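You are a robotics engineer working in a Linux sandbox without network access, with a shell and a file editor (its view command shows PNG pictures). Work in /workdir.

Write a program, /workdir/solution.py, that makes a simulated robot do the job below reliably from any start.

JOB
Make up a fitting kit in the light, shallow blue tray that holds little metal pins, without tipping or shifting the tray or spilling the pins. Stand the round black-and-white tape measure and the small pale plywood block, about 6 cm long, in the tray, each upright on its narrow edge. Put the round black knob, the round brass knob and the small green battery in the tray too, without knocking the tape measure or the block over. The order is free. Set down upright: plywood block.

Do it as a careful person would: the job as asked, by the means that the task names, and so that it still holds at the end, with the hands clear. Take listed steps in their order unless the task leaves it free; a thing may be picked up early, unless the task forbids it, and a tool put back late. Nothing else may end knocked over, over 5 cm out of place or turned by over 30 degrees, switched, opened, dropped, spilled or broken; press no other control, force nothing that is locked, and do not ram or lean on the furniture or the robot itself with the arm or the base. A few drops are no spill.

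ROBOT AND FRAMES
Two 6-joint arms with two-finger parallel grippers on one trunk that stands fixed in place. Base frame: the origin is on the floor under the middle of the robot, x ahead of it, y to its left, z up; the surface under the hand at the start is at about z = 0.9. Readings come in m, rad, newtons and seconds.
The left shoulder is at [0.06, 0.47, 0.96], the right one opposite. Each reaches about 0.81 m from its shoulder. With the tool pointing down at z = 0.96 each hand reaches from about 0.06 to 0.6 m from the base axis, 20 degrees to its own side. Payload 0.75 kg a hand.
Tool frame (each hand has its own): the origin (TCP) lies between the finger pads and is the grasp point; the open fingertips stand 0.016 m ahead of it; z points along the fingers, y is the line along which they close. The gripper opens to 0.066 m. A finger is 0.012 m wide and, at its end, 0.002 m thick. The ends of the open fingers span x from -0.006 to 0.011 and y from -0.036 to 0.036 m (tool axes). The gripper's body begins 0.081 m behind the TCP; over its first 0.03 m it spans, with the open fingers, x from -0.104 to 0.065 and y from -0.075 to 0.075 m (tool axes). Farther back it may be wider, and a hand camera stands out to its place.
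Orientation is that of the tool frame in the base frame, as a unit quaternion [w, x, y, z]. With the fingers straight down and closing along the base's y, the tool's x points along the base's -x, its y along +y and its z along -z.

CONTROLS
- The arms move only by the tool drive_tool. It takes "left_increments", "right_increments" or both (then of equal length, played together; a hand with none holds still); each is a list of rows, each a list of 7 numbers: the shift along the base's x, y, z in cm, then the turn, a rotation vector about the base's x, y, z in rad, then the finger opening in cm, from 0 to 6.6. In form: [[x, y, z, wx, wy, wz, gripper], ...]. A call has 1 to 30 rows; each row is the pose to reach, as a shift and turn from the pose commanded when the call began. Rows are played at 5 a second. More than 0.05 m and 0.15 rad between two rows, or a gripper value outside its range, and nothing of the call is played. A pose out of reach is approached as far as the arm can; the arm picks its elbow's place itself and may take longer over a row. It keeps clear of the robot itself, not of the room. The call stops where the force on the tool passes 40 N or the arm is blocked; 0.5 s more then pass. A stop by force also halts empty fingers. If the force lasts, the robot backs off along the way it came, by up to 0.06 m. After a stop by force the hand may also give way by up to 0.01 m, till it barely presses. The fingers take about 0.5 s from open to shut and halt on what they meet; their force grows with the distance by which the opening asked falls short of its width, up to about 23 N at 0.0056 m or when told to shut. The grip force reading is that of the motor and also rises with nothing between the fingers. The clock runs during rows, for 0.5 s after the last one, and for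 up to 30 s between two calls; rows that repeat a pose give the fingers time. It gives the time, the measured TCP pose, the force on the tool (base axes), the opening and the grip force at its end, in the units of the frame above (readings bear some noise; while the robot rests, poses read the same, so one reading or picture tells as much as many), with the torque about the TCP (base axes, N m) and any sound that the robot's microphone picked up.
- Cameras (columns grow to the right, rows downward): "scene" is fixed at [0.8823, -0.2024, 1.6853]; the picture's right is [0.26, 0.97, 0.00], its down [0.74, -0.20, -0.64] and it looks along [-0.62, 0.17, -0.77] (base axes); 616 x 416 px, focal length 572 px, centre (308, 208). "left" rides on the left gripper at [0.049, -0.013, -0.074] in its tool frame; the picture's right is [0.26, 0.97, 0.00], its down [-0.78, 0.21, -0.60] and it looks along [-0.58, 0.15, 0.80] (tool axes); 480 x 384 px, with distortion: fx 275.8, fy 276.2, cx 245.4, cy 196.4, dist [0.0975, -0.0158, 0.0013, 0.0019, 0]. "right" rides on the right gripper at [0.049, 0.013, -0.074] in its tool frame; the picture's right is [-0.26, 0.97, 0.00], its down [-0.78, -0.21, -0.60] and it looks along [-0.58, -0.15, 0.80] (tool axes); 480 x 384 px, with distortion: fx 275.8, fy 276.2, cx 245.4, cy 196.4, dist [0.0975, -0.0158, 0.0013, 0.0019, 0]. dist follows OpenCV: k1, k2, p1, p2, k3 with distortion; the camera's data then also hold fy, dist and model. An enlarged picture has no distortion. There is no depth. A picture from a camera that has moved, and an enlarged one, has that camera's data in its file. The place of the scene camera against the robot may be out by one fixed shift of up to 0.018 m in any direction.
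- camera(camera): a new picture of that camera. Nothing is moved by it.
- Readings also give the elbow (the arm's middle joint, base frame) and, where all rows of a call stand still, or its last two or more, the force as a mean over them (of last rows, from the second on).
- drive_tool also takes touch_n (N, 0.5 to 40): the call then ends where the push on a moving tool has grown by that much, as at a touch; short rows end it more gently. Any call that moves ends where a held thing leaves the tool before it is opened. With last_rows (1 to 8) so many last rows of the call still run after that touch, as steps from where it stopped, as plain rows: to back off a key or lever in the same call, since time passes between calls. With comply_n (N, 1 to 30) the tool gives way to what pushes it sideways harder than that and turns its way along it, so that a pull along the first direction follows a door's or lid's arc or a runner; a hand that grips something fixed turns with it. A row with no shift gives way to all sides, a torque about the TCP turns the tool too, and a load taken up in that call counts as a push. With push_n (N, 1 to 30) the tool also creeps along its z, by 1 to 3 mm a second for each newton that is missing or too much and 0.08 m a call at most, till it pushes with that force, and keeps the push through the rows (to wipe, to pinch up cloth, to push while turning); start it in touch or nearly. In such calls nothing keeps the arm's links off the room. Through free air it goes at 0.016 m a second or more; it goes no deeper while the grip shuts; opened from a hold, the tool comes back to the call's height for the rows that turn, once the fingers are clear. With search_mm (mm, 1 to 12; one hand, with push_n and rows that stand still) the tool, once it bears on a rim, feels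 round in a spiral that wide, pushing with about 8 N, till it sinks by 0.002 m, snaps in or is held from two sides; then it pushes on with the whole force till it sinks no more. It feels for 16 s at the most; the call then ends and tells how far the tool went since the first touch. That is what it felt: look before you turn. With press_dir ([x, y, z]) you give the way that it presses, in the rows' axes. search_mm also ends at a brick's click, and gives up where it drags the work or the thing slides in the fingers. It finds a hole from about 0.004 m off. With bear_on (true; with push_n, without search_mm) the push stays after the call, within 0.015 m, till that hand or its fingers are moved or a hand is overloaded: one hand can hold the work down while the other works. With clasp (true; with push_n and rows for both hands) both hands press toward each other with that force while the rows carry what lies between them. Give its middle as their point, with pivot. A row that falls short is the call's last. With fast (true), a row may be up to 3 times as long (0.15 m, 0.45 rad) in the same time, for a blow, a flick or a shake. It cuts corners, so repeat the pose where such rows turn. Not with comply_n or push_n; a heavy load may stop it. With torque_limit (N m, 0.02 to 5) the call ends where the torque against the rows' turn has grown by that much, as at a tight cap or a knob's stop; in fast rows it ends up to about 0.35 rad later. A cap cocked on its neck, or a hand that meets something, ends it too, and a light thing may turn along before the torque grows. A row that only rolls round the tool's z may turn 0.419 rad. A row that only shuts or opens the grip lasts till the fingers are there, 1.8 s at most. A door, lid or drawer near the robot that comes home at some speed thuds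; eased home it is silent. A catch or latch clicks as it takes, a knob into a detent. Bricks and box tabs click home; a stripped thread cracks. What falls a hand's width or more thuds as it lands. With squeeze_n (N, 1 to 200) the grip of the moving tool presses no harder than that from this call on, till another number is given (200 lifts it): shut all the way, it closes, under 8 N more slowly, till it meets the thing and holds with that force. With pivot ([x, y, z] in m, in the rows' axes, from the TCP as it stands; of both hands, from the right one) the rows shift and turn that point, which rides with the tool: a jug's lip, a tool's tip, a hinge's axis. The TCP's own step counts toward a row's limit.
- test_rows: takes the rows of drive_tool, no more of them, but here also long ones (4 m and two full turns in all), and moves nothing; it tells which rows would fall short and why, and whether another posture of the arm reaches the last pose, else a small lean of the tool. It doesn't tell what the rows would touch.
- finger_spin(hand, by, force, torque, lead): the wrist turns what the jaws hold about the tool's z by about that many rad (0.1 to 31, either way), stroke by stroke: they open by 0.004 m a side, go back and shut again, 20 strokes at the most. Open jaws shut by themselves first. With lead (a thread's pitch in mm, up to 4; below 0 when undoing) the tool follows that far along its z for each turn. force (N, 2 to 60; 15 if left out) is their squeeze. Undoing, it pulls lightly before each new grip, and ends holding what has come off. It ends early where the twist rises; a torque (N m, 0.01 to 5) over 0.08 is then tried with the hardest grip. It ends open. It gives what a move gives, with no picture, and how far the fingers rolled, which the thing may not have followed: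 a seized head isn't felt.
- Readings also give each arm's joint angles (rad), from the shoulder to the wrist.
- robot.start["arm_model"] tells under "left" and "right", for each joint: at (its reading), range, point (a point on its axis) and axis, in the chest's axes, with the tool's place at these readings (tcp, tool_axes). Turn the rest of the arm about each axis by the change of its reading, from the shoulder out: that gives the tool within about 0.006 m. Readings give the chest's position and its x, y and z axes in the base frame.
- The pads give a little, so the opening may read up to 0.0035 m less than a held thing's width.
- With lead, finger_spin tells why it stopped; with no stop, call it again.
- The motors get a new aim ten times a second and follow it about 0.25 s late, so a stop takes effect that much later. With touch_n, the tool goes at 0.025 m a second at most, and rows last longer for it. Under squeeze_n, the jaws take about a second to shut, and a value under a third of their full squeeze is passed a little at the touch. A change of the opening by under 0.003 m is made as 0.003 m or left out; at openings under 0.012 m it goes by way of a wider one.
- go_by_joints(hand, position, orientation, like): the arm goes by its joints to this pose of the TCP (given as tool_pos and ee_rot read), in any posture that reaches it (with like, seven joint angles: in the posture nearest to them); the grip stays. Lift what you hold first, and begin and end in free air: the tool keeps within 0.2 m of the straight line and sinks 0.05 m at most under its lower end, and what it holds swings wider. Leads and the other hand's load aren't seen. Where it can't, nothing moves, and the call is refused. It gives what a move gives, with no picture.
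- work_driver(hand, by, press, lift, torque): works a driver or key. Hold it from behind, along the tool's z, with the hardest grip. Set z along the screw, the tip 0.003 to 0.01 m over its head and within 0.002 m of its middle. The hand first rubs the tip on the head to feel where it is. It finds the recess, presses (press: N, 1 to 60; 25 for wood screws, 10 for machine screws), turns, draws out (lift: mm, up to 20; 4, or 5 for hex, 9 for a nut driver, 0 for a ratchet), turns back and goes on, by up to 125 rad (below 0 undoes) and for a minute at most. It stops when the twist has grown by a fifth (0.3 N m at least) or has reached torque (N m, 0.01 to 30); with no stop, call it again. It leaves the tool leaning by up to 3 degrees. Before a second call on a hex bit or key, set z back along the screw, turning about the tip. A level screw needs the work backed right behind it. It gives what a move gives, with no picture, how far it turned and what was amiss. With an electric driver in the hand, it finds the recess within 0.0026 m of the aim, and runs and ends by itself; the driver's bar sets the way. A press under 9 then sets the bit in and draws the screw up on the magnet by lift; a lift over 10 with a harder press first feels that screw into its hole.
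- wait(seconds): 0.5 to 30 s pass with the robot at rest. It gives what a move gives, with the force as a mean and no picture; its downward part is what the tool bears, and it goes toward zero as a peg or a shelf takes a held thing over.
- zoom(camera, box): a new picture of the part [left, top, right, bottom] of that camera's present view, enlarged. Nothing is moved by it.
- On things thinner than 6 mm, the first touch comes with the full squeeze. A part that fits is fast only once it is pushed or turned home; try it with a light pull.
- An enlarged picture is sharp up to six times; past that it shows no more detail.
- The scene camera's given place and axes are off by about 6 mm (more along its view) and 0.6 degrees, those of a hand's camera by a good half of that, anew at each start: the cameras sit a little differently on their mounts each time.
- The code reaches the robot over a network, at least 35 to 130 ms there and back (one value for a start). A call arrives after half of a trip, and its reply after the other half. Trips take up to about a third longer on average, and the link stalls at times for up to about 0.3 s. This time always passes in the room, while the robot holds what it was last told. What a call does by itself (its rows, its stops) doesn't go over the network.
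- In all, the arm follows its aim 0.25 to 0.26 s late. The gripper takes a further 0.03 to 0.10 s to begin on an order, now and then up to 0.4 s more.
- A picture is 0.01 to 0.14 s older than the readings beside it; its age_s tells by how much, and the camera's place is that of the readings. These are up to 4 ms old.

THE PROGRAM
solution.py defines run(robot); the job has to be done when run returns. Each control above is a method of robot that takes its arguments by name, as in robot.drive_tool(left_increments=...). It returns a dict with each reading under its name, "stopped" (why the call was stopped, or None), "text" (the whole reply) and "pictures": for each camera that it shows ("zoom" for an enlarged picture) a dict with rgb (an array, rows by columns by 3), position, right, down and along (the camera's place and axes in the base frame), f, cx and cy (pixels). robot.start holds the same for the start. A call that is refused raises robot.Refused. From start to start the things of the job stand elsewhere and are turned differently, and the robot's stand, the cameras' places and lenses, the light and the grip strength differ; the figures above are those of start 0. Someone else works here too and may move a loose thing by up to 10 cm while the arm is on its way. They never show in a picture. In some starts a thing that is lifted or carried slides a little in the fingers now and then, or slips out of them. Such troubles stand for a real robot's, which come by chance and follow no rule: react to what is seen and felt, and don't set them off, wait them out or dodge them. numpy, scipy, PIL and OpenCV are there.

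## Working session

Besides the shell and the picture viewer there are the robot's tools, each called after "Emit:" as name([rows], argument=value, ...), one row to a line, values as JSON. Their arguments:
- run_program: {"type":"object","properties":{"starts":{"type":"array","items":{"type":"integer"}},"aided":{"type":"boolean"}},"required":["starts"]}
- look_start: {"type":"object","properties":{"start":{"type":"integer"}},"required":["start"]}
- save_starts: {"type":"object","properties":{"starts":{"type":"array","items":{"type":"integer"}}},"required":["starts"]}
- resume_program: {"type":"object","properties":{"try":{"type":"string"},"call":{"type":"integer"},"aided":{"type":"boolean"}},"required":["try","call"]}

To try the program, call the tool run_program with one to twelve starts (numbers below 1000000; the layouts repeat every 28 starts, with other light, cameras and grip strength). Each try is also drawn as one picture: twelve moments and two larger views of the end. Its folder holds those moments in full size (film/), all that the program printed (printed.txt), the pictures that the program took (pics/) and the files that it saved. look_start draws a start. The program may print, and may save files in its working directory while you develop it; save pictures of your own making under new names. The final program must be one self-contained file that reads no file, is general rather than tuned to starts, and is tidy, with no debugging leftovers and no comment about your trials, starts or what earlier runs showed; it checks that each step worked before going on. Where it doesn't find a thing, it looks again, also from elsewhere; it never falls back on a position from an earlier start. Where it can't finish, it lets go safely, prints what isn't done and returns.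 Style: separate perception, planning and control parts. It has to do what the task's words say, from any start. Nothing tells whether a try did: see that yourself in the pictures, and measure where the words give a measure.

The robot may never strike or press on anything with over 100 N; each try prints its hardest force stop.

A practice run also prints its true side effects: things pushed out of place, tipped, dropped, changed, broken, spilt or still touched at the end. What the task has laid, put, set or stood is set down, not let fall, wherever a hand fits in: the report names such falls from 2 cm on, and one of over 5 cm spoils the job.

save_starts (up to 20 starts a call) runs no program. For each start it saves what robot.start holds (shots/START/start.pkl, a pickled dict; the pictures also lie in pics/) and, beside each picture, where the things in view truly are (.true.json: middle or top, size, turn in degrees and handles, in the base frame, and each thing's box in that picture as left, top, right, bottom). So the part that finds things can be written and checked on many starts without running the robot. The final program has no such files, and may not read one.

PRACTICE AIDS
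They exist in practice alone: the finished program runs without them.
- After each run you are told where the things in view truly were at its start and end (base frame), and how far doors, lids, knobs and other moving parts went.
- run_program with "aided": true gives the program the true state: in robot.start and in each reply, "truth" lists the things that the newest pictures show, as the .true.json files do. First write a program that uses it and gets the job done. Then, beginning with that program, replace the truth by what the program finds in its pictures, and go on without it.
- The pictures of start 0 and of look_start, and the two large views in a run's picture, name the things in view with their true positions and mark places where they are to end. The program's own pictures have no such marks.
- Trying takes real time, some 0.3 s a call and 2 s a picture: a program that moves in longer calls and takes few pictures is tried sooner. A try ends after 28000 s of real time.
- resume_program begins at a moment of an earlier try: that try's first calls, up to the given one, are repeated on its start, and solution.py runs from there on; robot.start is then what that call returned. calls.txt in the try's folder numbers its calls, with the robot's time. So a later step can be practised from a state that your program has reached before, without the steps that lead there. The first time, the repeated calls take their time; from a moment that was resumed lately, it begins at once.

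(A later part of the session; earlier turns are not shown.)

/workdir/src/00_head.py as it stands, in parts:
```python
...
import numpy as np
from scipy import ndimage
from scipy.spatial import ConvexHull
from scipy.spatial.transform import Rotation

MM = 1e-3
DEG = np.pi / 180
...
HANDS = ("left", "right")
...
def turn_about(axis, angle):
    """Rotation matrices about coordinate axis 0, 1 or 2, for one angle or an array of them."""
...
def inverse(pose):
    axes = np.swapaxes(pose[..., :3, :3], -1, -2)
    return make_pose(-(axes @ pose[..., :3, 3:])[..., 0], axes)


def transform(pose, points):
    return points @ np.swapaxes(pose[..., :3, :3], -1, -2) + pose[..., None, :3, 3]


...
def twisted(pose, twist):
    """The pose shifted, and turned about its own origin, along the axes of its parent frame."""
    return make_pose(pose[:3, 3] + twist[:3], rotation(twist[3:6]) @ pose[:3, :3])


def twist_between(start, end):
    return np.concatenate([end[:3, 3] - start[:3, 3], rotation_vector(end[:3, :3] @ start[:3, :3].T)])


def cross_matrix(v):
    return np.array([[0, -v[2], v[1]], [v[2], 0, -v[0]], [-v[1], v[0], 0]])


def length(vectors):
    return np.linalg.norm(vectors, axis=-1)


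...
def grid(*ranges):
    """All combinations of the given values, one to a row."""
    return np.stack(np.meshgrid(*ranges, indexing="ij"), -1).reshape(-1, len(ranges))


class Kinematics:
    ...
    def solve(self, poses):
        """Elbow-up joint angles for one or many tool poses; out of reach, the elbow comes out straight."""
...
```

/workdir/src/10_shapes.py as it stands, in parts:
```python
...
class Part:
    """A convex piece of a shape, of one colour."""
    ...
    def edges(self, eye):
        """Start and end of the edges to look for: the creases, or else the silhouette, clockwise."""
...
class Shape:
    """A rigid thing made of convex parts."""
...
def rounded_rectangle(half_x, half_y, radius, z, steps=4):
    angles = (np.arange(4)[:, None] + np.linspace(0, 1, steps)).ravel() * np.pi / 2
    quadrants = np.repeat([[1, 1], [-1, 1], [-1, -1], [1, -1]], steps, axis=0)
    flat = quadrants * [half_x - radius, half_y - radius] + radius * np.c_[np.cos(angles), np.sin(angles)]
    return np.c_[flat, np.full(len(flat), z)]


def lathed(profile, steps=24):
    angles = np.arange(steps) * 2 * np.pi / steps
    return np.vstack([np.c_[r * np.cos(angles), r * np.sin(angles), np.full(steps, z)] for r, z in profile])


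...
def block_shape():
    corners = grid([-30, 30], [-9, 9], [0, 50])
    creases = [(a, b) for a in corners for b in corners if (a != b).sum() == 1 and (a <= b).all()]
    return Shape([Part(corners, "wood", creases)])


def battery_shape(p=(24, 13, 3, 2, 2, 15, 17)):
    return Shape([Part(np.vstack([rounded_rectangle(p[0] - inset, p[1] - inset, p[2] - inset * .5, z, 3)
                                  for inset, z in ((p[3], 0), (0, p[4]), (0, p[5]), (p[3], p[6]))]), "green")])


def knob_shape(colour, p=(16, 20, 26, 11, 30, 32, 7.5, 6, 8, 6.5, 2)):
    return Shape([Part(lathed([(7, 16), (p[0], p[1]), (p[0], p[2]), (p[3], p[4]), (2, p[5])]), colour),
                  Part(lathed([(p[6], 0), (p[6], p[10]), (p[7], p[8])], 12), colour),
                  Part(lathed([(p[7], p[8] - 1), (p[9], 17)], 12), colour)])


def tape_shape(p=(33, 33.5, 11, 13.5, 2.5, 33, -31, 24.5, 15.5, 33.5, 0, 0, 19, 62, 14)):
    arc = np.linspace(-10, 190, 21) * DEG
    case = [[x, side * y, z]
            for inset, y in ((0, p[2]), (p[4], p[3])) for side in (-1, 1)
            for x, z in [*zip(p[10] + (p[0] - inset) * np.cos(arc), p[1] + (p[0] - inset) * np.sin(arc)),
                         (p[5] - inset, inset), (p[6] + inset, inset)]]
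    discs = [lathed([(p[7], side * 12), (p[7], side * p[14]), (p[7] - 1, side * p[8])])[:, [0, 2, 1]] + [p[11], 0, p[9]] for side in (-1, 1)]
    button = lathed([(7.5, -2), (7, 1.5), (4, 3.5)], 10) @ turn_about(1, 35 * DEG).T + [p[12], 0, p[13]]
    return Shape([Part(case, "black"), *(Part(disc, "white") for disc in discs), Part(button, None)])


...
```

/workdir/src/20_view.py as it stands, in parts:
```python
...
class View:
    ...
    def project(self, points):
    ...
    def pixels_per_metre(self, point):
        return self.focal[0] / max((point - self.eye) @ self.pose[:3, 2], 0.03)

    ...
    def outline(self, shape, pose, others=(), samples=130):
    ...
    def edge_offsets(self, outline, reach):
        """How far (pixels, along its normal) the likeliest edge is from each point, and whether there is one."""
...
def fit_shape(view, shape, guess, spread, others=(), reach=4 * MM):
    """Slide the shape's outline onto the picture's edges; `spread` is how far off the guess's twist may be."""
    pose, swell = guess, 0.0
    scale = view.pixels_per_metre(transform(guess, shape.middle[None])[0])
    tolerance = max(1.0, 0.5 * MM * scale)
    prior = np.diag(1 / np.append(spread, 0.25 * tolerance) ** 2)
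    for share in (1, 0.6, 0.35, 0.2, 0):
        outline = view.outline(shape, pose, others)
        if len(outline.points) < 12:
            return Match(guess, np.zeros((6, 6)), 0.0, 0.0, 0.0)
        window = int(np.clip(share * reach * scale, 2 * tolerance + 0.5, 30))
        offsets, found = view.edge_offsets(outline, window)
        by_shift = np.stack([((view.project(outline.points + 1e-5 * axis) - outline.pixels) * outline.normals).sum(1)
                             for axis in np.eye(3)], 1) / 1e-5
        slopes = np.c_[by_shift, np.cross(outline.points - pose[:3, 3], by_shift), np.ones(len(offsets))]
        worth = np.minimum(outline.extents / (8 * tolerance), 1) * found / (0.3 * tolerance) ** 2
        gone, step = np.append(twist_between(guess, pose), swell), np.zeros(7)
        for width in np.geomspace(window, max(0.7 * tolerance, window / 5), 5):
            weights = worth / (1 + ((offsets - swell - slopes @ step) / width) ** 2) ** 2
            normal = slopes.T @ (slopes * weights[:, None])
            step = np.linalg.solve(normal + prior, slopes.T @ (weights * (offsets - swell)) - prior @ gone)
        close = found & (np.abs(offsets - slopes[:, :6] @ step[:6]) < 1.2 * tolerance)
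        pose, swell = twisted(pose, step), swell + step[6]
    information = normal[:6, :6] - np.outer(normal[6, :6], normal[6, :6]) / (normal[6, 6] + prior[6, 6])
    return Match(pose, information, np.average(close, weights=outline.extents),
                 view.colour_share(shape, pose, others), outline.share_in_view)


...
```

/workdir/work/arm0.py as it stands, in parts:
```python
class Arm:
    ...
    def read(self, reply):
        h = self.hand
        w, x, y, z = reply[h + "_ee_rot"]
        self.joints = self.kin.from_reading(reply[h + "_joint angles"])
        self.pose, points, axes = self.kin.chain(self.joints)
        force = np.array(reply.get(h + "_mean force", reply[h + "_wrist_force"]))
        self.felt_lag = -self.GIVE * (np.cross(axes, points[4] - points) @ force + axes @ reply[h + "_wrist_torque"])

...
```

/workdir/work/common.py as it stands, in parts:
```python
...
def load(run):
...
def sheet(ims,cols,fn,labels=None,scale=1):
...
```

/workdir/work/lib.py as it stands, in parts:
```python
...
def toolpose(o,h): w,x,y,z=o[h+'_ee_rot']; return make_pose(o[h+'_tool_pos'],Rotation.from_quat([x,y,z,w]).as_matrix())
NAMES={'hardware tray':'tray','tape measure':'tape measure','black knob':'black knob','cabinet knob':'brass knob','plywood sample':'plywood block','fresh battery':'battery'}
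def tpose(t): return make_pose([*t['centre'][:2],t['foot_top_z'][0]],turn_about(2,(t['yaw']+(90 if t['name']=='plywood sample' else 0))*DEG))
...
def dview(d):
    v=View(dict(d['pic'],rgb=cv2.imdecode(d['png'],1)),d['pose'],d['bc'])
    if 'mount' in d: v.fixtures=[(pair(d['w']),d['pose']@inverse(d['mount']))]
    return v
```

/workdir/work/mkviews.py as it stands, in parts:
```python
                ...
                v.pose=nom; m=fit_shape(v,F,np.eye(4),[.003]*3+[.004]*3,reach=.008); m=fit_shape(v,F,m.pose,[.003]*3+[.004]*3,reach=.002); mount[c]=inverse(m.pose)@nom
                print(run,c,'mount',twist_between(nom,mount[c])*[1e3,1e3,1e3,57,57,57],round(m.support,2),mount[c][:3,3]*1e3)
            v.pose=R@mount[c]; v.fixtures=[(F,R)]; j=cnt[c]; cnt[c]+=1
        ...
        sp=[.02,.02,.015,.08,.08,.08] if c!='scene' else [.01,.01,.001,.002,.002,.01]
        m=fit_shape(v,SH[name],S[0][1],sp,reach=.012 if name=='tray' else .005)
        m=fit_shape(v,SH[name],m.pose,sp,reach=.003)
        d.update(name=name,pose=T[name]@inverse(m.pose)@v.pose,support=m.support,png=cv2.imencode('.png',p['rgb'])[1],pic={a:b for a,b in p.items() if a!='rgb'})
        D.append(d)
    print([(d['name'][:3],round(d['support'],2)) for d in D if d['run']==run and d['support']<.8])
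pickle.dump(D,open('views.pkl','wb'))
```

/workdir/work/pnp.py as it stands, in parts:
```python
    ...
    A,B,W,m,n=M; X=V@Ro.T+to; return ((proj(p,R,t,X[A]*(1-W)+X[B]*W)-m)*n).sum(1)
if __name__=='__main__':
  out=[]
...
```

View /workdir/work/a.png

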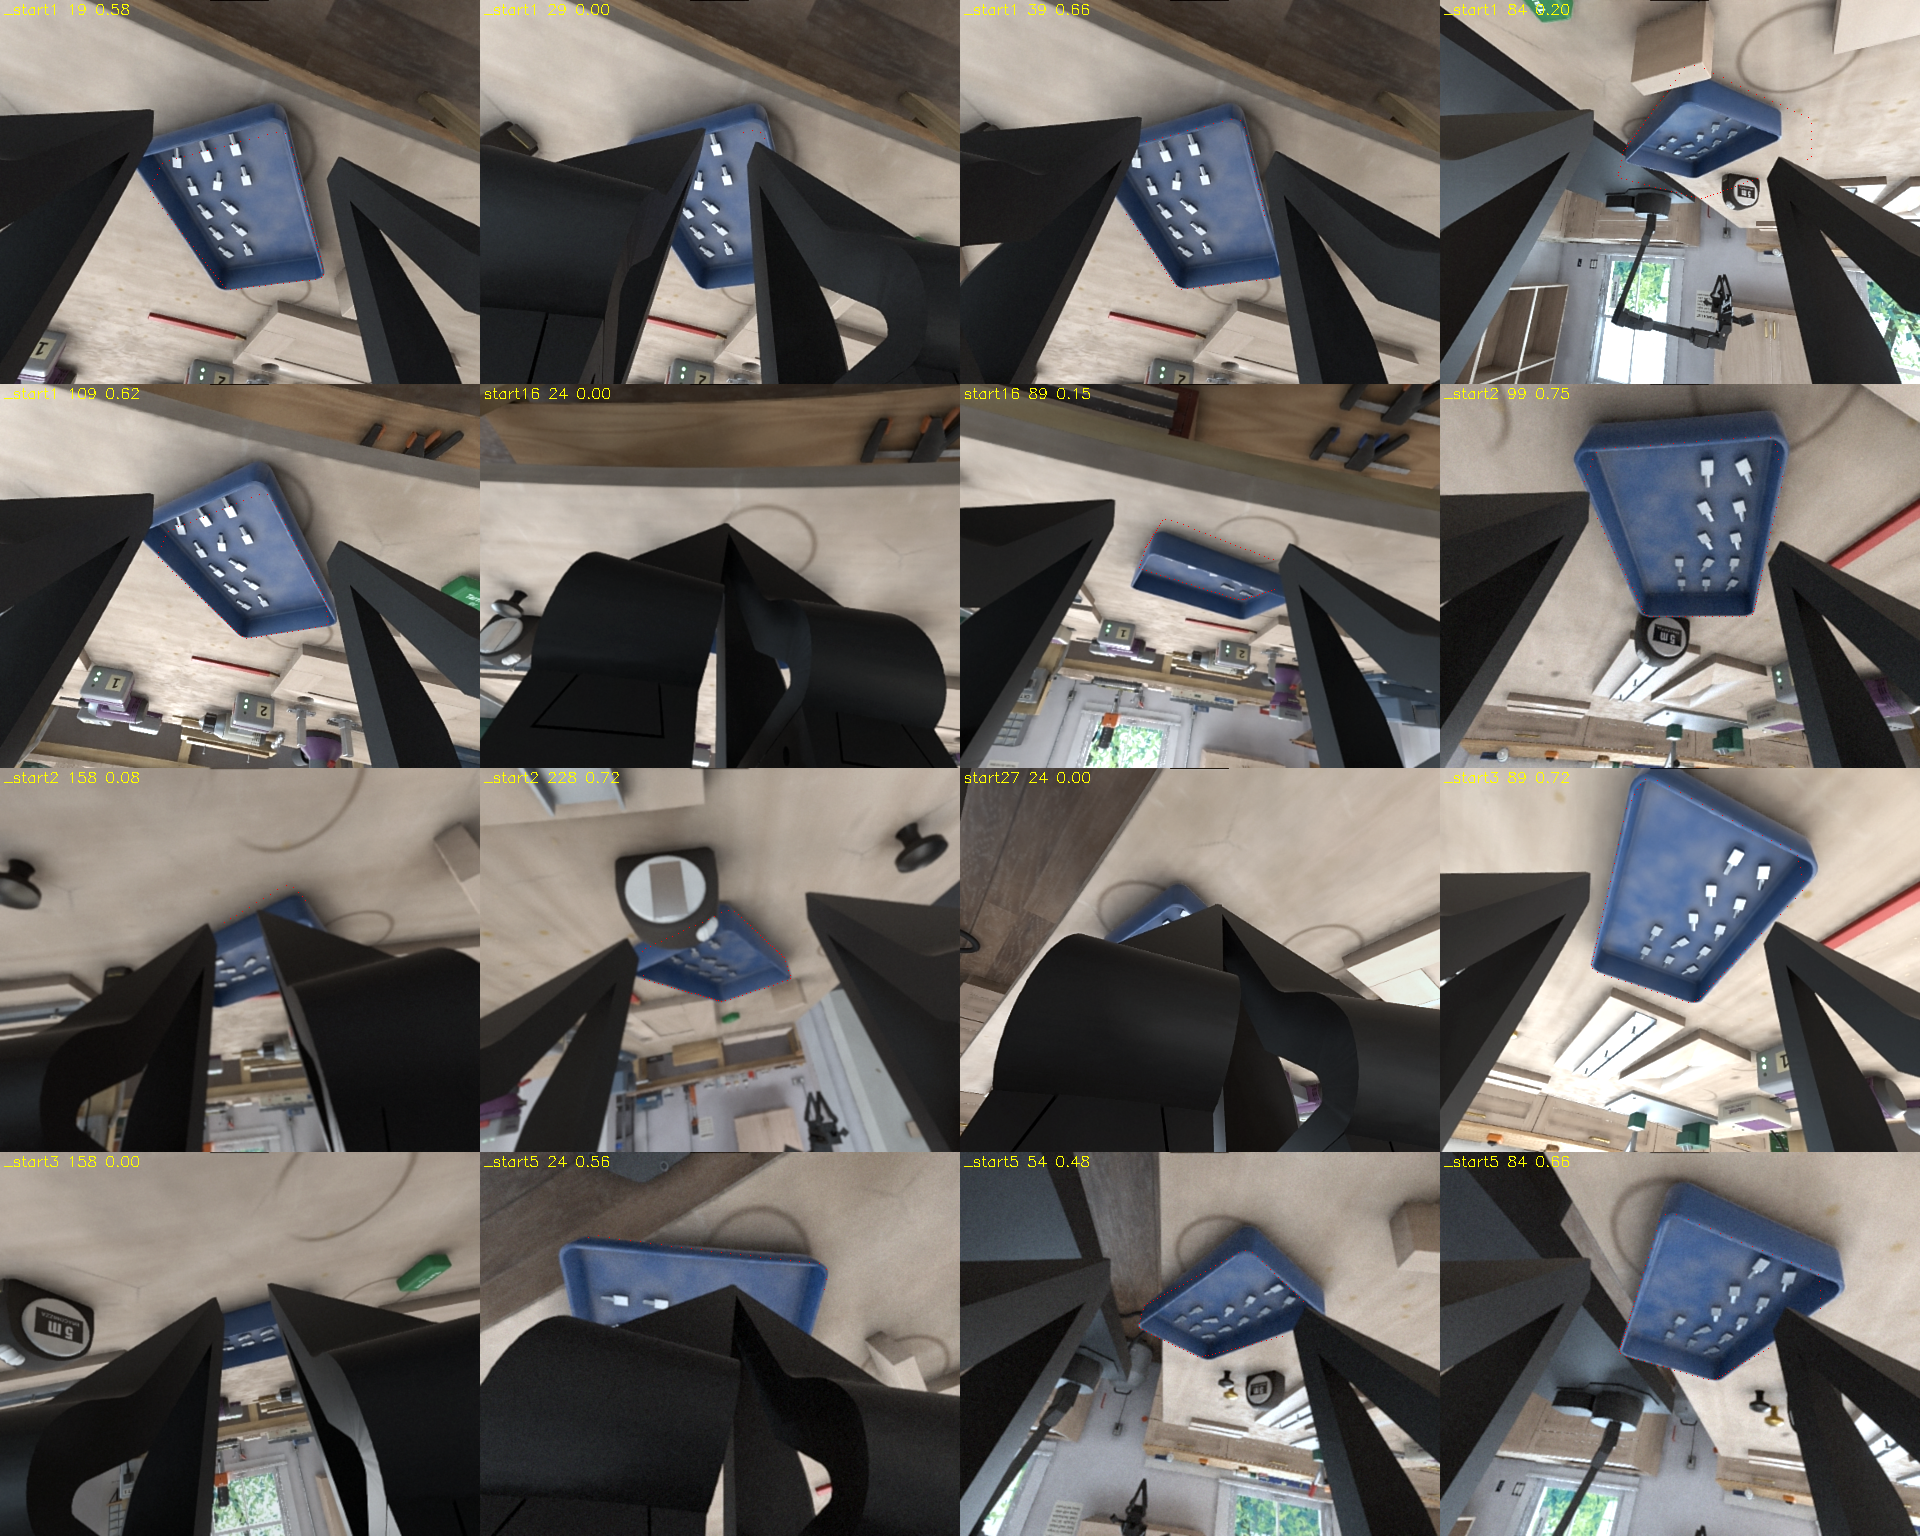

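```bash
cd /workdir/work; python - <<'E'
s=open('../src/20_view.py').read()
s=s.replace("prior = np.diag(1 / np.append(spread, 0.25 * tolerance) ** 2)","prior = np.linalg.inv(block_diag(spread if np.ndim(spread) == 2 else np.diag(np.square(spread)), (0.25 * tolerance) ** 2))")
open('../src/20_view.py','w').write(s)
s=open('../src/00_head.py').read()
s=s.replace("from scipy import ndimage\n","from scipy import ndimage\nfrom scipy.linalg import block_diag\n")
open('../src/00_head.py','w').write(s)
s=open('mkviews.py').read()
a=s.index("        m=fit_shape(v,SH[name],S[0][1]"); b=s.index("        d.update(name=name")
s=s[:a]+'''        best=None
        if c!='scene':
            A=np.eye(6); A[:3,3:]=-cross_matrix(T[name][:3,3]-R[:3,3]); sp=A@np.diag(np.square([.008]*3+[.06]*3))@A.T
        for t in range(12):
            g=S[0][1] if t==0 or c=='scene' else twisted(T[name],np.random.multivariate_normal(np.zeros(6),sp)*.7)
            m=fit_shape(v,SH[name],g,sp,oth,reach=(.012 if t==0 else .03) if name=='tray' else .005 if t==0 else .015)
            m=fit_shape(v,SH[name],m.pose,sp,oth,reach=.008 if name=='tray' else .003)
            if best is None or m.support>best.support: best=m
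            if m.support>.93 or c=='scene': break
        m=best; d['inview']=m.share_in_view
'''+s[b:]
s=s.replace("print(run,c,'mount'","0 and print(run,c,'mount'")
open('mkviews.py','w').write(s)
E
python mkviews.py | sed 's/np.float64//g'
cat > shapefit.py <<'E'
from lib import *
def sample_basis(sh,v,P,o):
    eye=transform(inverse(P),v.eye[None])[0]; X=transform(inverse(P),o.points); I=[];base=0
    for part in sh.parts:
        if part.colour is not None:
            a,b=part.edges(eye); I+=[(base+length(part.corners-x).argmin(),base+length(part.corners-y).argmin()) for x,y in zip(a,b)]
        base+=len(part.corners)
    I=np.array(I);C=sh.corners; d=C[I[:,1]]-C[I[:,0]]; t=np.clip(((X[:,None]-C[I[:,0]])*d).sum(2)/((d*d).sum(1)+1e-15),0,1)
    e=length(X[:,None]-C[I[:,0]]-t[...,None]*d).argmin(1); t=t[np.arange(len(e)),e][:,None]
    return lambda C:C[I[e,0]]*(1-t)+C[I[e,1]]*t
def shapefit(make,p0,sig,items,reaches):
    """items: (view,pose,cov,others). The pose of each item is free within cov."""
    p=np.array(p0,float); n=len(p); poses=[it[1] for it in items]; sig=np.array(sig,float)*np.ones(n)
    for reach in reaches:
        sh=make(p); dC=[(make(p+np.eye(n)[k]*.01).corners-sh.corners)/.01 for k in range(n)]; R=[]
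        for (v,P0,cov,oth),P in zip(items,poses):
            o=v.outline(sh,P,oth,samples=200); sc=v.pixels_per_metre(P[:3,3]); win=int(max(2,reach*MM*sc)); off,f=v.edge_offsets(o,win)
            bs=np.stack([((v.project(o.points+1e-5*a)-o.pixels)*o.normals).sum(1) for a in np.eye(3)],1)/1e-5
            B=sample_basis(sh,v,P,o); J=np.stack([((B(c)@P[:3,:3].T)*bs).sum(1) for c in dC],1)
            R.append((J[f],np.c_[bs,np.cross(o.points-P[:3,3],bs)][f],off[f],win,np.linalg.inv(cov),twist_between(P0,P)))
        dp=np.zeros(n); dx=[np.zeros(6)]*len(R)
        for s in np.geomspace(1,.2,5):
            H=np.diag(sig**-2); g=-(p-p0)/sig**2; keep=[]
            for (J,K,off,win,pri,gone),x in zip(R,dx):
                w=2/(1+((off-J@dp-K@x)/max(.7,win*s))**2)**2
                Hi=np.linalg.inv(K.T@(K*w[:,None])+pri); gi=K.T@(w*off)-pri@gone; M=J.T@(K*w[:,None])
                H+=J.T@(J*w[:,None])-M@Hi@M.T; g+=J.T@(w*off)-M@Hi@gi; keep.append((Hi,gi,M))
            dp=np.linalg.solve(H,g); dx=[Hi@(gi-M.T@dp) for Hi,gi,M in keep]
        p=p+dp; poses=[twisted(P,x) for P,x in zip(poses,dx)]
        res=np.concatenate([off-J@dp-K@x for (J,K,off,*_),x in zip(R,dx)])
    print(p.round(1).tolist(),'med',np.median(np.abs(res)).round(2),'p90',np.percentile(np.abs(res),90).round(2),len(res))
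    return p,poses
def cov_for(d,name):
    A=np.eye(6); A[:3,3:]=-cross_matrix(d['T'][name][:3,3]-(d['R'] if 'R' in d else d['given'])[:3,3])
    return A@np.diag(np.square([.006]*3+[.05 if 'R' in d else .01]*3))@A.T+np.diag([1e-7]*3+[1e-6,1e-6,1e-4])
def crop(v,sh,P,k=None,S=300):
    c=v.project(transform(P,sh.middle[None]))[0]; r=sh.radius*v.pixels_per_metre(transform(P,sh.middle[None])[0])*1.05; k=S/2/r
    im=np.clip(v.image*[190,178,165],0,255).astype(np.uint8); im=cv2.warpAffine(im,np.array([[k,0,S/2-k*c[0]],[0,k,S/2-k*c[1]]]),(S,S),flags=cv2.INTER_CUBIC)
    for u in v.outline(sh,P,samples=90).pixels: cv2.circle(im,tuple(((u-c)*k+S/2).round().astype(int)),1,(255,0,0),-1)
    return im
if __name__=='__main__':
    D=pickle.load(open('views.pkl','rb'))
    SH={'tape measure':tape_shape((35,32,11,13.5,2.5,35,-35,24.5,15.5,31,0,0,19,62,14)),'black knob':knob_shape('black'),'brass knob':knob_shape('brass'),'plywood block':block_shape(),'battery':battery_shape()}
    def items(name,thr): return [(dview(d),d['T'][name],cov_for(d,name),[(SH[x],d['T'][x]) for x in SH if x!=name]) for d in D if d['name']==name and d['support']>thr and d['inview']>.6]
    I=items('tray',.85)[::3]; shapefit(tray_shape,(100,65,9.5,34.5,99.5,64.5,.5),[.05,1,3,1,2,2,.3],I,(3,2,1,1))
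    ims=[]
    I=items('battery',.7); p,P=shapefit(battery_shape,(24,13,3,2,2,15,17),[.3,1,1,1,1,1,.5],I,(2,2,1,1)); ims+=[crop(i[0],battery_shape(p),q) for i,q in zip(I,P)][:6]
    for c in('black','brass'):
        mk=lambda p:Shape([Part(lathed([(p[11],p[12]),(p[0],p[1]),(p[13],p[2]),(p[3],p[4]),(2,p[5])]),c),Part(lathed([(p[6],p[14]),(p[6],p[10]),(p[7],p[8])],12),c),Part(lathed([(p[7],p[8]-.5),(p[9],p[12]+1)],12),c)])
        I=items(c+' knob',.5); p,P=shapefit(mk,(16,23,27,11,30.5,32,7.5,6,8,6.5,2,7,18,16,0),[1,2,2,1,1,.3,1,1,2,1,.5,1,2,.1,.3],I,(4,3,3,2,1,1)); ims+=[crop(i[0],mk(p),q) for i,q in zip(I,P)][:6]
    I=items('tape measure',.0); p,P=shapefit(tape_shape,(35,32,11,13.5,2.5,35,-35,24.5,15.5,31,0,0,19,62,14),2,I,(8,6,6,4,3,3,2,1,1)); ims+=[crop(i[0],tape_shape(p),q) for i,q in zip(I,P)][:12]
    sheet(ims,6,'a.png')
E
python shapefit.py
```

```text
[('tap', (0.72)), ('tra', (0.36)), ('ply', (0.71)), ('tap', (0.64))]
[('tap', (0.07)), ('bla', (0.66)), ('bra', (0.65)), ('tap', (0.6))]
[('tap', (0.42)), ('tra', 0.0), ('tra', 0.0), ('tap', (0.69)), ('tap', (0.7))]
[('tap', (0.22)), ('tra', 0.0), ('tap', (0.66))]
[('tap', (0.69)), ('bla', (0.77)), ('bra', (0.75)), ('tra', (0.17)), ('tra', (0.07)), ('tra', 0.0), ('tap', (0.69)), ('tap', (0.62))]
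[('tap', (0.37)), ('bra', (0.77)), ('tra', 0.0), ('tra', 0.0), ('tap', (0.63)), ('tap', (0.68))]
[('tap', (0.43))]
[('tap', (0.39)), ('bla', (0.75)), ('bra', (0.61)), ('tap', (0.61)), ('tap', (0.61))]
[100.1, 65.2, 11.2, 32.3, 99.8, 64.7, 0.9] med 0.1 p90 0.38 16524
[23.9, 12.9, 2.8, 1.4, 1.7, 14.5, 16.2] med 0.1 p90 0.27 4759
[15.9, 22.2, 28.8, 11.0, 30.5, 32.0, 8.0, 8.0, 0.8, 3.1, 1.1, 6.9, 14.2, 16.1, 0.3] med 0.11 p90 0.37 5437
[15.8, 22.2, 28.8, 11.0, 30.5, 32.0, 8.0, 5.9, 6.0, 6.3, 0.3, 7.0, 18.0, 16.1, 0.4] med 0.11 p90 0.39 4610
[35.6, 31.8, 13.1, 15.3, 1.4, 35.5, -36.0, 26.8, 18.7, 34.8, -1.2, -2.6, 19.0, 62.0, 17.9] med 0.26 p90 1.36 4273
```

View /workdir/work/a.png

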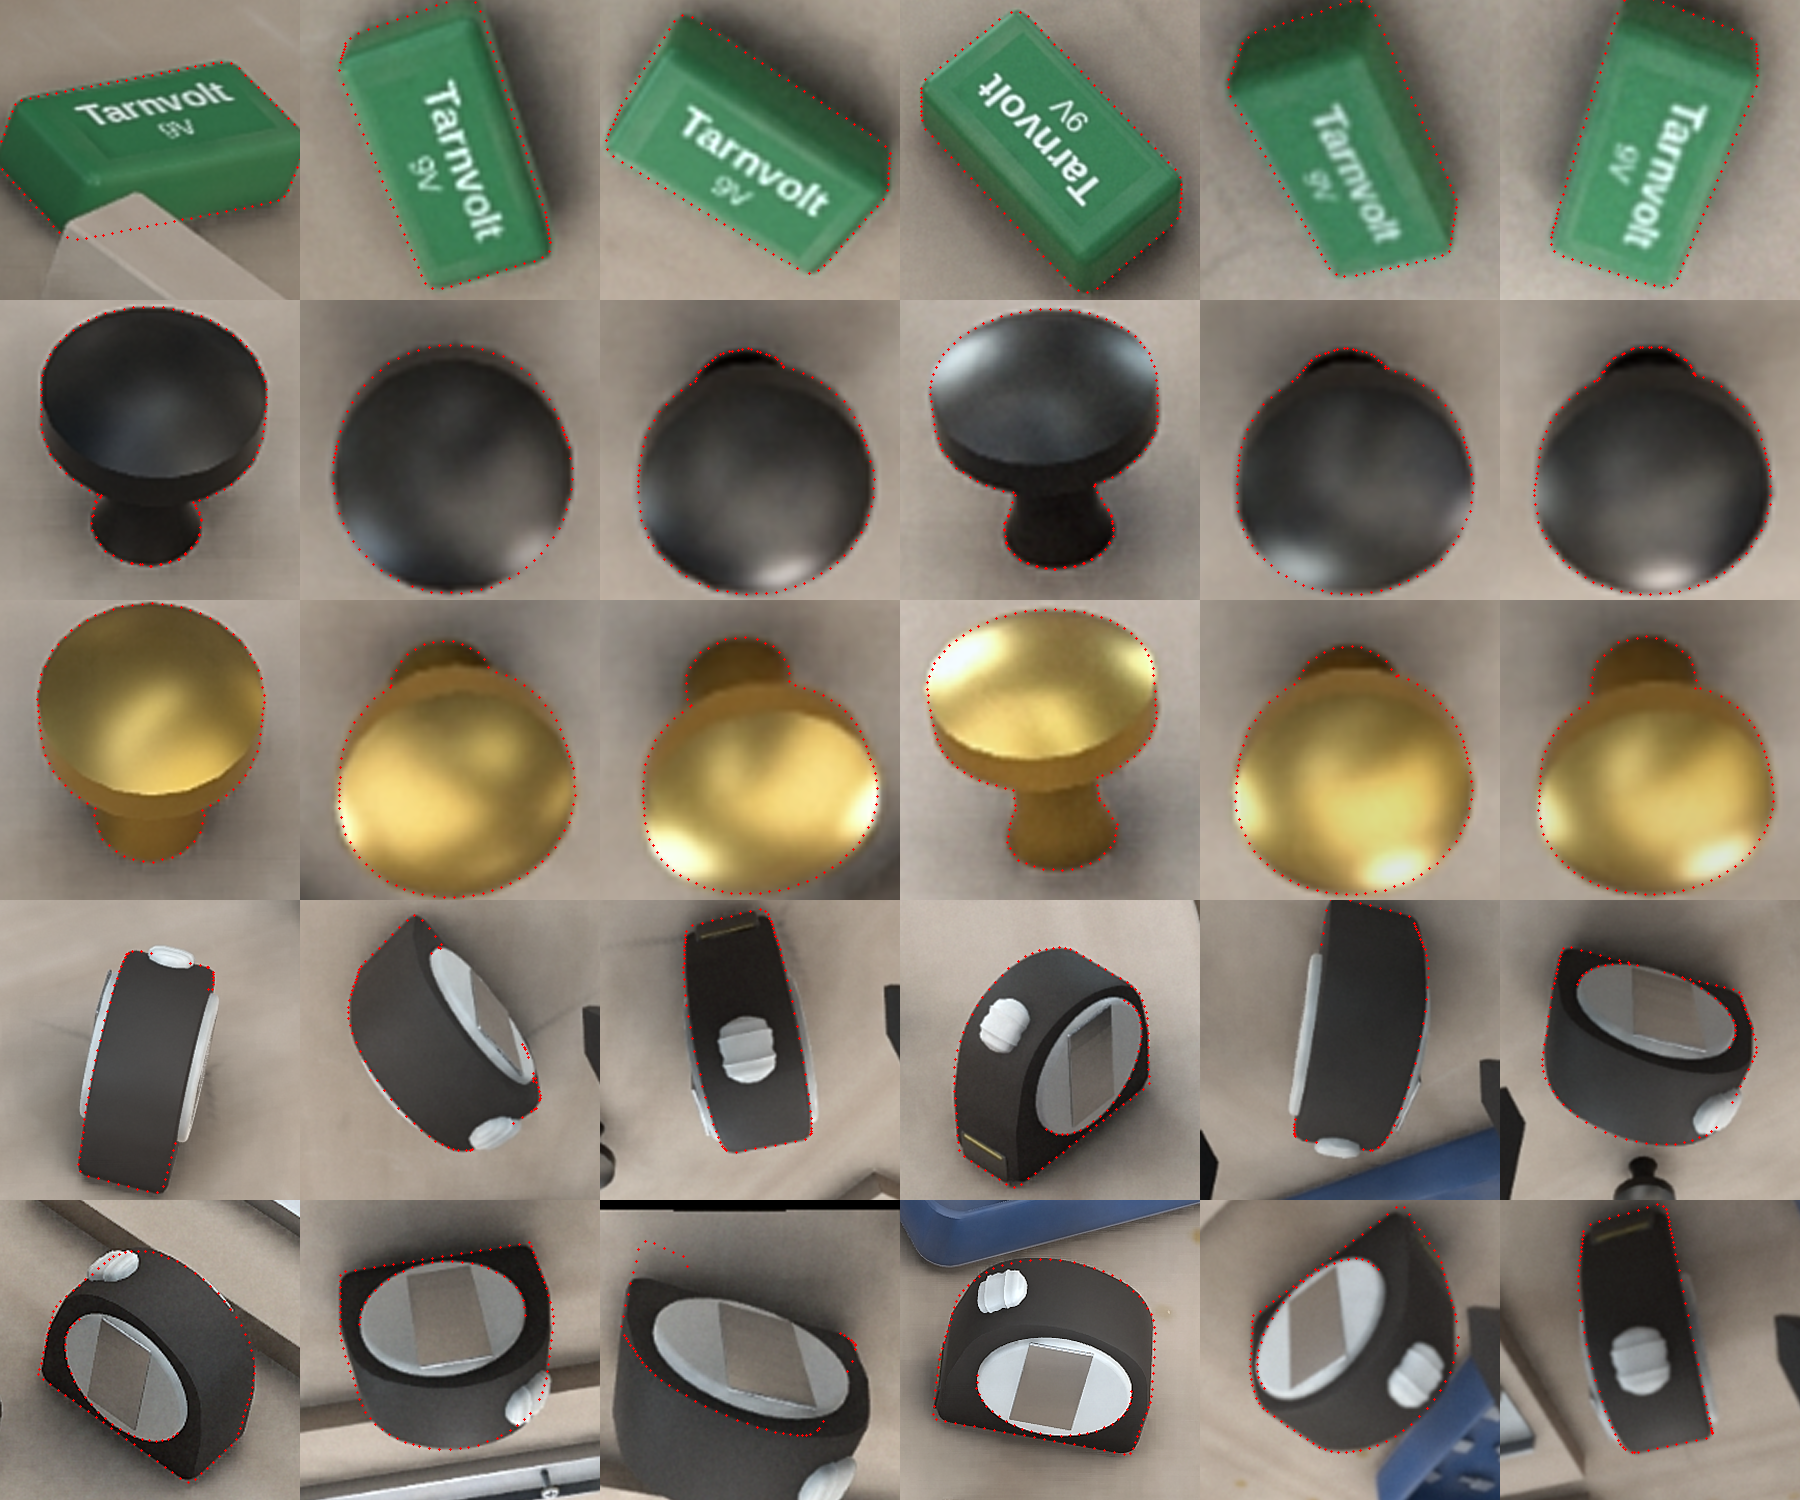

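```bash
cd /workdir/work; python - <<'E'
s=open('../src/10_shapes.py').read()
a=s.index("def battery_shape"); b=s.index("def tape_shape")
s=s[:a]+'''def battery_shape():
    return Shape([Part(np.vstack([rounded_rectangle(24 - inset, 13 - inset, 2.8 - inset / 2, z, 3)
                                  for inset, z in ((1.4, 0.2), (0, 1.9), (0, 14.9), (1.4, 16.6))]), "green")])


def knob_shape(colour):
    return Shape([Part(lathed([(6, 16), (15.9, 22.3), (16, 28.8), (10, 31), (2, 32)]), colour),
                  Part(lathed([(8, 0), (8, 0.6), (5.5, 7)], 12), colour),
                  Part(lathed([(5.5, 6.5), (5.8, 17)], 12), colour)])


'''+s[b:]
open('../src/10_shapes.py','w').write(s)
E
cat > shapefit2.py <<'E'
from shapefit import *
D=pickle.load(open('views.pkl','rb'))
SH={'tape measure':tape_shape((35,32,11,13.5,2.5,35,-35,24.5,15.5,31,0,0,19,62,14)),'black knob':knob_shape('black'),'brass knob':knob_shape('brass'),'plywood block':block_shape(),'battery':battery_shape()}
def items(name,thr): return [(dview(d),d['T'][name],d.get('cov',cov_for(d,name)),[(SH[x],d['T'][x]) for x in SH if x not in(name,'tray')]) for d in D if d['name']==name and d['support']>thr and d['inview']>.6]
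mk=lambda p:Shape([Part(np.vstack([rounded_rectangle(p[0]-i,p[1]-i,p[2]-i,z) for i,z in((p[3],p[4]),(0,p[5]),(p[6],p[7]),(p[8],p[9]))]),'blue')])
p,_=shapefit(mk,(100,65,11,1.5,35,33,0,2,2,0),[.05,1,3,1,.3,1,1,1,1,.2],items('tray',.85)[::3],(3,2,1,1,1)); SH['tray']=mk(p)
for run in sorted({d['run'] for d in D}):
    S=[d for d in D if d['run']==run and d['cam']=='scene']; C=S[0]['given']; x=np.zeros(6); M=[]
    for d in S[1:]:
        v=dview(d); n=d['name']; m=fit_shape(v,SH[n],d['T'][n],[.03]*3+[.02,.02,.05],[(SH[k],d['T'][k]) for k in SH if k not in(n,'tray')],.002); M.append((d,m))
    from scipy.optimize import least_squares
    def f(x,show=False):
        r=[x/([.01]*3+[.007]*3)]
        for d,m in M:
            e=twist_between(d['T'][d['name']],twisted(C,x)@inverse(d['pose'])@m.pose)
            if 'knob' in d['name']: e[5]=0
            cov=np.linalg.inv(m.information+np.eye(6)*100)+np.diag(np.square([.0004]*3+[.003,.003,.006]))
            r.append(np.linalg.solve(np.linalg.cholesky(cov),e))
            if show: print('  ',d['name'],e*[1e3,1e3,1e3,57,57,57],r[-1],round(m.support,2))
        return np.concatenate(r)
    x=least_squares(f,x,x_scale=.01).x; print(run,x*[1e3,1e3,1e3,57,57,57]); f(x,run[-1]=='1')
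    S[0]['pose']=twisted(C,x); S[0]['cov']=np.diag(np.square([.0006]*3+[.004,.004,.008]))
    for d in S: d['truecam']=twisted(C,x)
ang=np.arange(0,181,15)*DEG
def mk(p):
    from scipy.interpolate import CubicSpline
    r=CubicSpline(ang[::2],p[:7])(ang)
    case=[[x,p[20]+s*y,z] for i,y in((0,p[7]),(p[9],p[8])) for s in(-1,1) for x,z in [*zip((r-i)*np.cos(ang),33+(r-i)*np.sin(ang)),(p[10]-i,2+i),(p[10]-i-2,i),(p[11]+i,2+i),(p[11]+i+2,i)]]
    discs=[lathed([(p[12],s*12),(p[12],s*(h-.7)),(p[12]-.7,s*h)])[:,[0,2,1]]+[p[15],p[20],p[16]] for s,h in((-1,p[13]),(1,p[14]))]
    button=(lathed([(8,-2),(7.5,2),(4,4.5)],10)*[1.1,.9,1])@turn_about(1,p[19]*DEG).T+[p[17],0,p[18]]
    return Shape([Part(case,'black'),*(Part(d,'white') for d in discs),Part(button,None)])
p0=[34,33.5,33,33.5,34,35,36, 12,14,1.4,34,-35, 25,15.5,15.5,-1,33, 20,58,40,0]
I=items('tape measure',.0); p,P=shapefit(mk,p0,2,I,(6,6,4,4,3,3,2,1,1)); ims=[crop(i[0],mk(p),q) for i,q in zip(I,P)]
sheet(ims,6,'a.png'); pickle.dump(D,open('views2.pkl','wb'))
E
python shapefit2.py
```

```text
[100.1, 65.1, 11.8, 1.0, 34.3, 33.6, 0.3, 3.4, 2.3, 0.2] med 0.1 p90 0.36 16556
../runs/005_start1 [ 0.3 -0.5 -3.4  0.1  0.2  0.4]
   black knob [-3.6  1.4 -4.8 -0.2  0.2  0. ] [-1.  -2.2 -0.8 -0.   0.7 -0.2] 0.98
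   brass knob [-2.   0.5 -4.3 -0.1  0.3  0. ] [-0.7 -1.5 -2.   0.3  1.2 -0.1] 1.0
   plywood block [-3.4  5.8 -5.1  0.2  0.1  0.1] [-5.4  5.1 -1.5  2.6  0.  -0.6] 1.0
   battery [-5.1  7.8 -6.6  0.2 -0.7 -0.5] [-1.3  0.7  0.2 -0.5 -0.3 -0.1] 1.0
   tray [ 2.1 -2.1  4.  -1.  -0.4  0.1] [ 2.2 -0.3  3.1 -6.5 -2.8  0.3] 1.0
../runs/005_start14 [ 2.5  6.1  3.1  0.7 -0.  -0.1]
../runs/005_start16 [-5.4  5.4 -1.7  0.1  0.2  0.1]
../runs/005_start2 [ 4.   1.1  8.7 -0.6 -0.3  0.2]
../runs/005_start27 [ -3.3 -10.3  -7.1  -0.1  -0.2  -0.2]
../runs/005_start3 [11.8 -0.2  3.3  0.3 -0.4  0.3]
../runs/005_start5 [ 7.5 -0.8  0.7 -0.2  0.   0.5]
../runs/005_start6 [  7.4 -12.1   0.2   0.8  -0.2  -0.1]
[34.8, 34.5, 36.0, 34.8, 35.3, 36.0, 36.3, 13.2, 15.4, 1.4, 37.0, -35.1, 26.8, 18.8, 18.8, -2.1, 35.2, 20.0, 58.0, 40.0, 0.3] med 0.23 p90 1.03 4392
```

View /workdir/work/a.png

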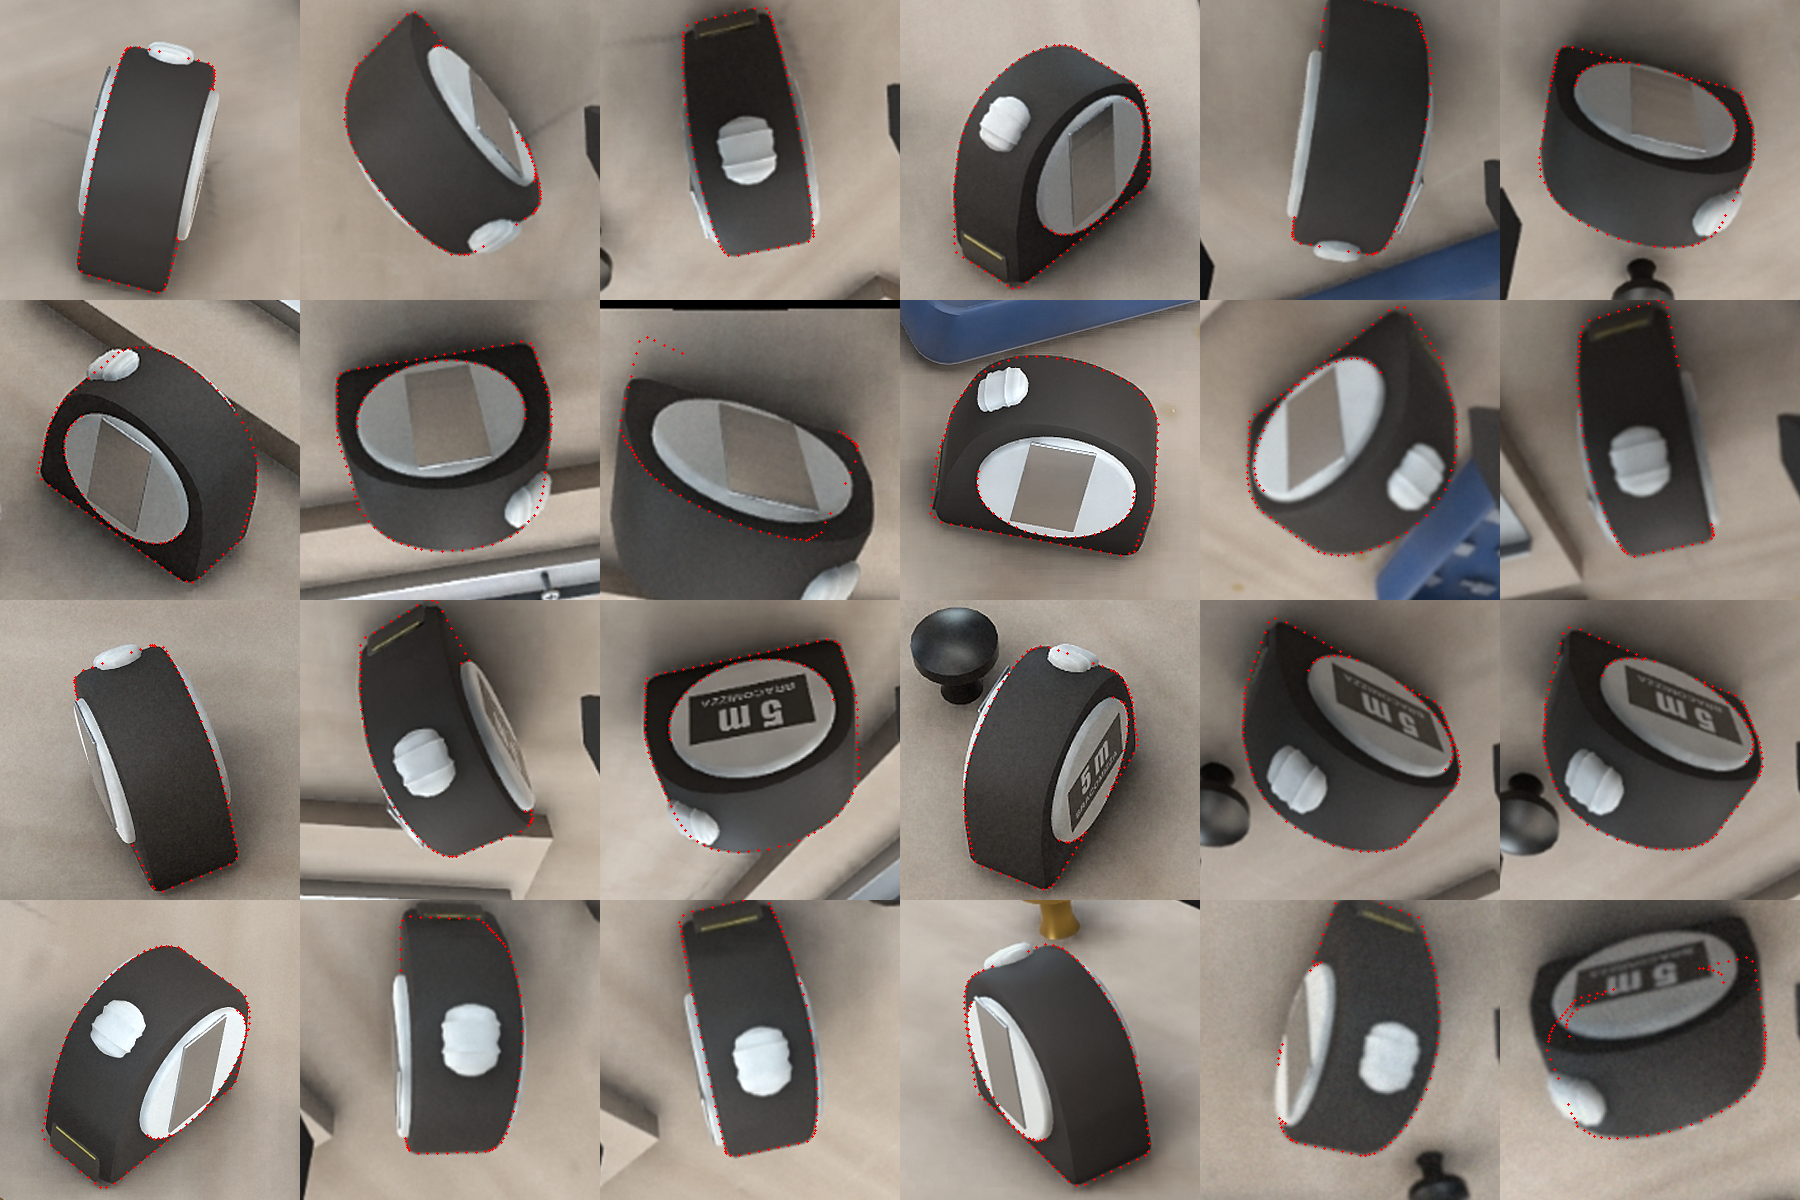

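```bash
cd /workdir/work; cat > shapefit3.py <<'E'
from shapefit import *
D=pickle.load(open('views2.pkl','rb'))
SH={'tape measure':tape_shape((35,32,11,13.5,2.5,35,-35,24.5,15.5,31,0,0,19,62,14)),'black knob':knob_shape('black'),'brass knob':knob_shape('brass'),'plywood block':block_shape(),'battery':battery_shape()}
def items(name,thr,cams): return [(dview(d),d['T'][name],d.get('cov',cov_for(d,name)),[(SH[x],d['T'][x]) for x in SH if x not in(name,'tray')]) for d in D if d['name']==name and d['support']>thr and d['inview']>.6 and d['cam'] in cams]
mk=lambda p:Shape([Part(np.vstack([rounded_rectangle(p[0]-i,p[1]-i,p[2]-i,z) for i,z in((p[3],p[4]),(0,p[5]),(p[6],p[7]),(p[8],p[9]))]),'blue')])
I=items('tray',.85,['scene']); p,P=shapefit(mk,(100,65,11,1.5,35,33,0,2,2,0),[1,1,3,1,1,1,1,1,1,.2],I,(3,2,1,1,1))
ims=[crop(i[0],mk(p),q,S=900) for i,q in zip(I,P)][:2]
I=items('tray',.85,HANDS)[1::3]; p,P=shapefit(mk,(100,65,11,1.5,35,33,0,2,2,0),[1,1,3,1,1,1,1,1,1,.2],I,(3,2,1,1,1))
ims+=[crop(i[0],mk(p),q,S=900) for i,q in zip(I,P)][8:10]
def mk(p):
    c=grid([-p[0],p[0]],[-p[1],p[1]],[0,p[2]]); return Shape([Part(c,'wood',[(a, b) for a in c for b in c if (a != b).sum() == 1 and (a <= b).all()])])
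for c in(['scene'],HANDS): shapefit(mk,(30,9,50),1,items('plywood block',.7,c),(2,1,1))
sheet(ims,2,'a.png')
E
python shapefit3.py
```

```text
[100.4, 65.3, 11.2, 1.8, 34.5, 33.2, -0.0, 3.2, 1.4, -0.0] med 0.08 p90 0.28 1351
[101.0, 65.7, 12.3, 0.7, 33.4, 32.7, 0.4, 2.8, 1.8, -0.0] med 0.1 p90 0.36 15730
[30.0, 8.9, 50.2] med 0.14 p90 0.77 2417
[30.1, 8.8, 50.3] med 0.15 p90 0.9 3802
```

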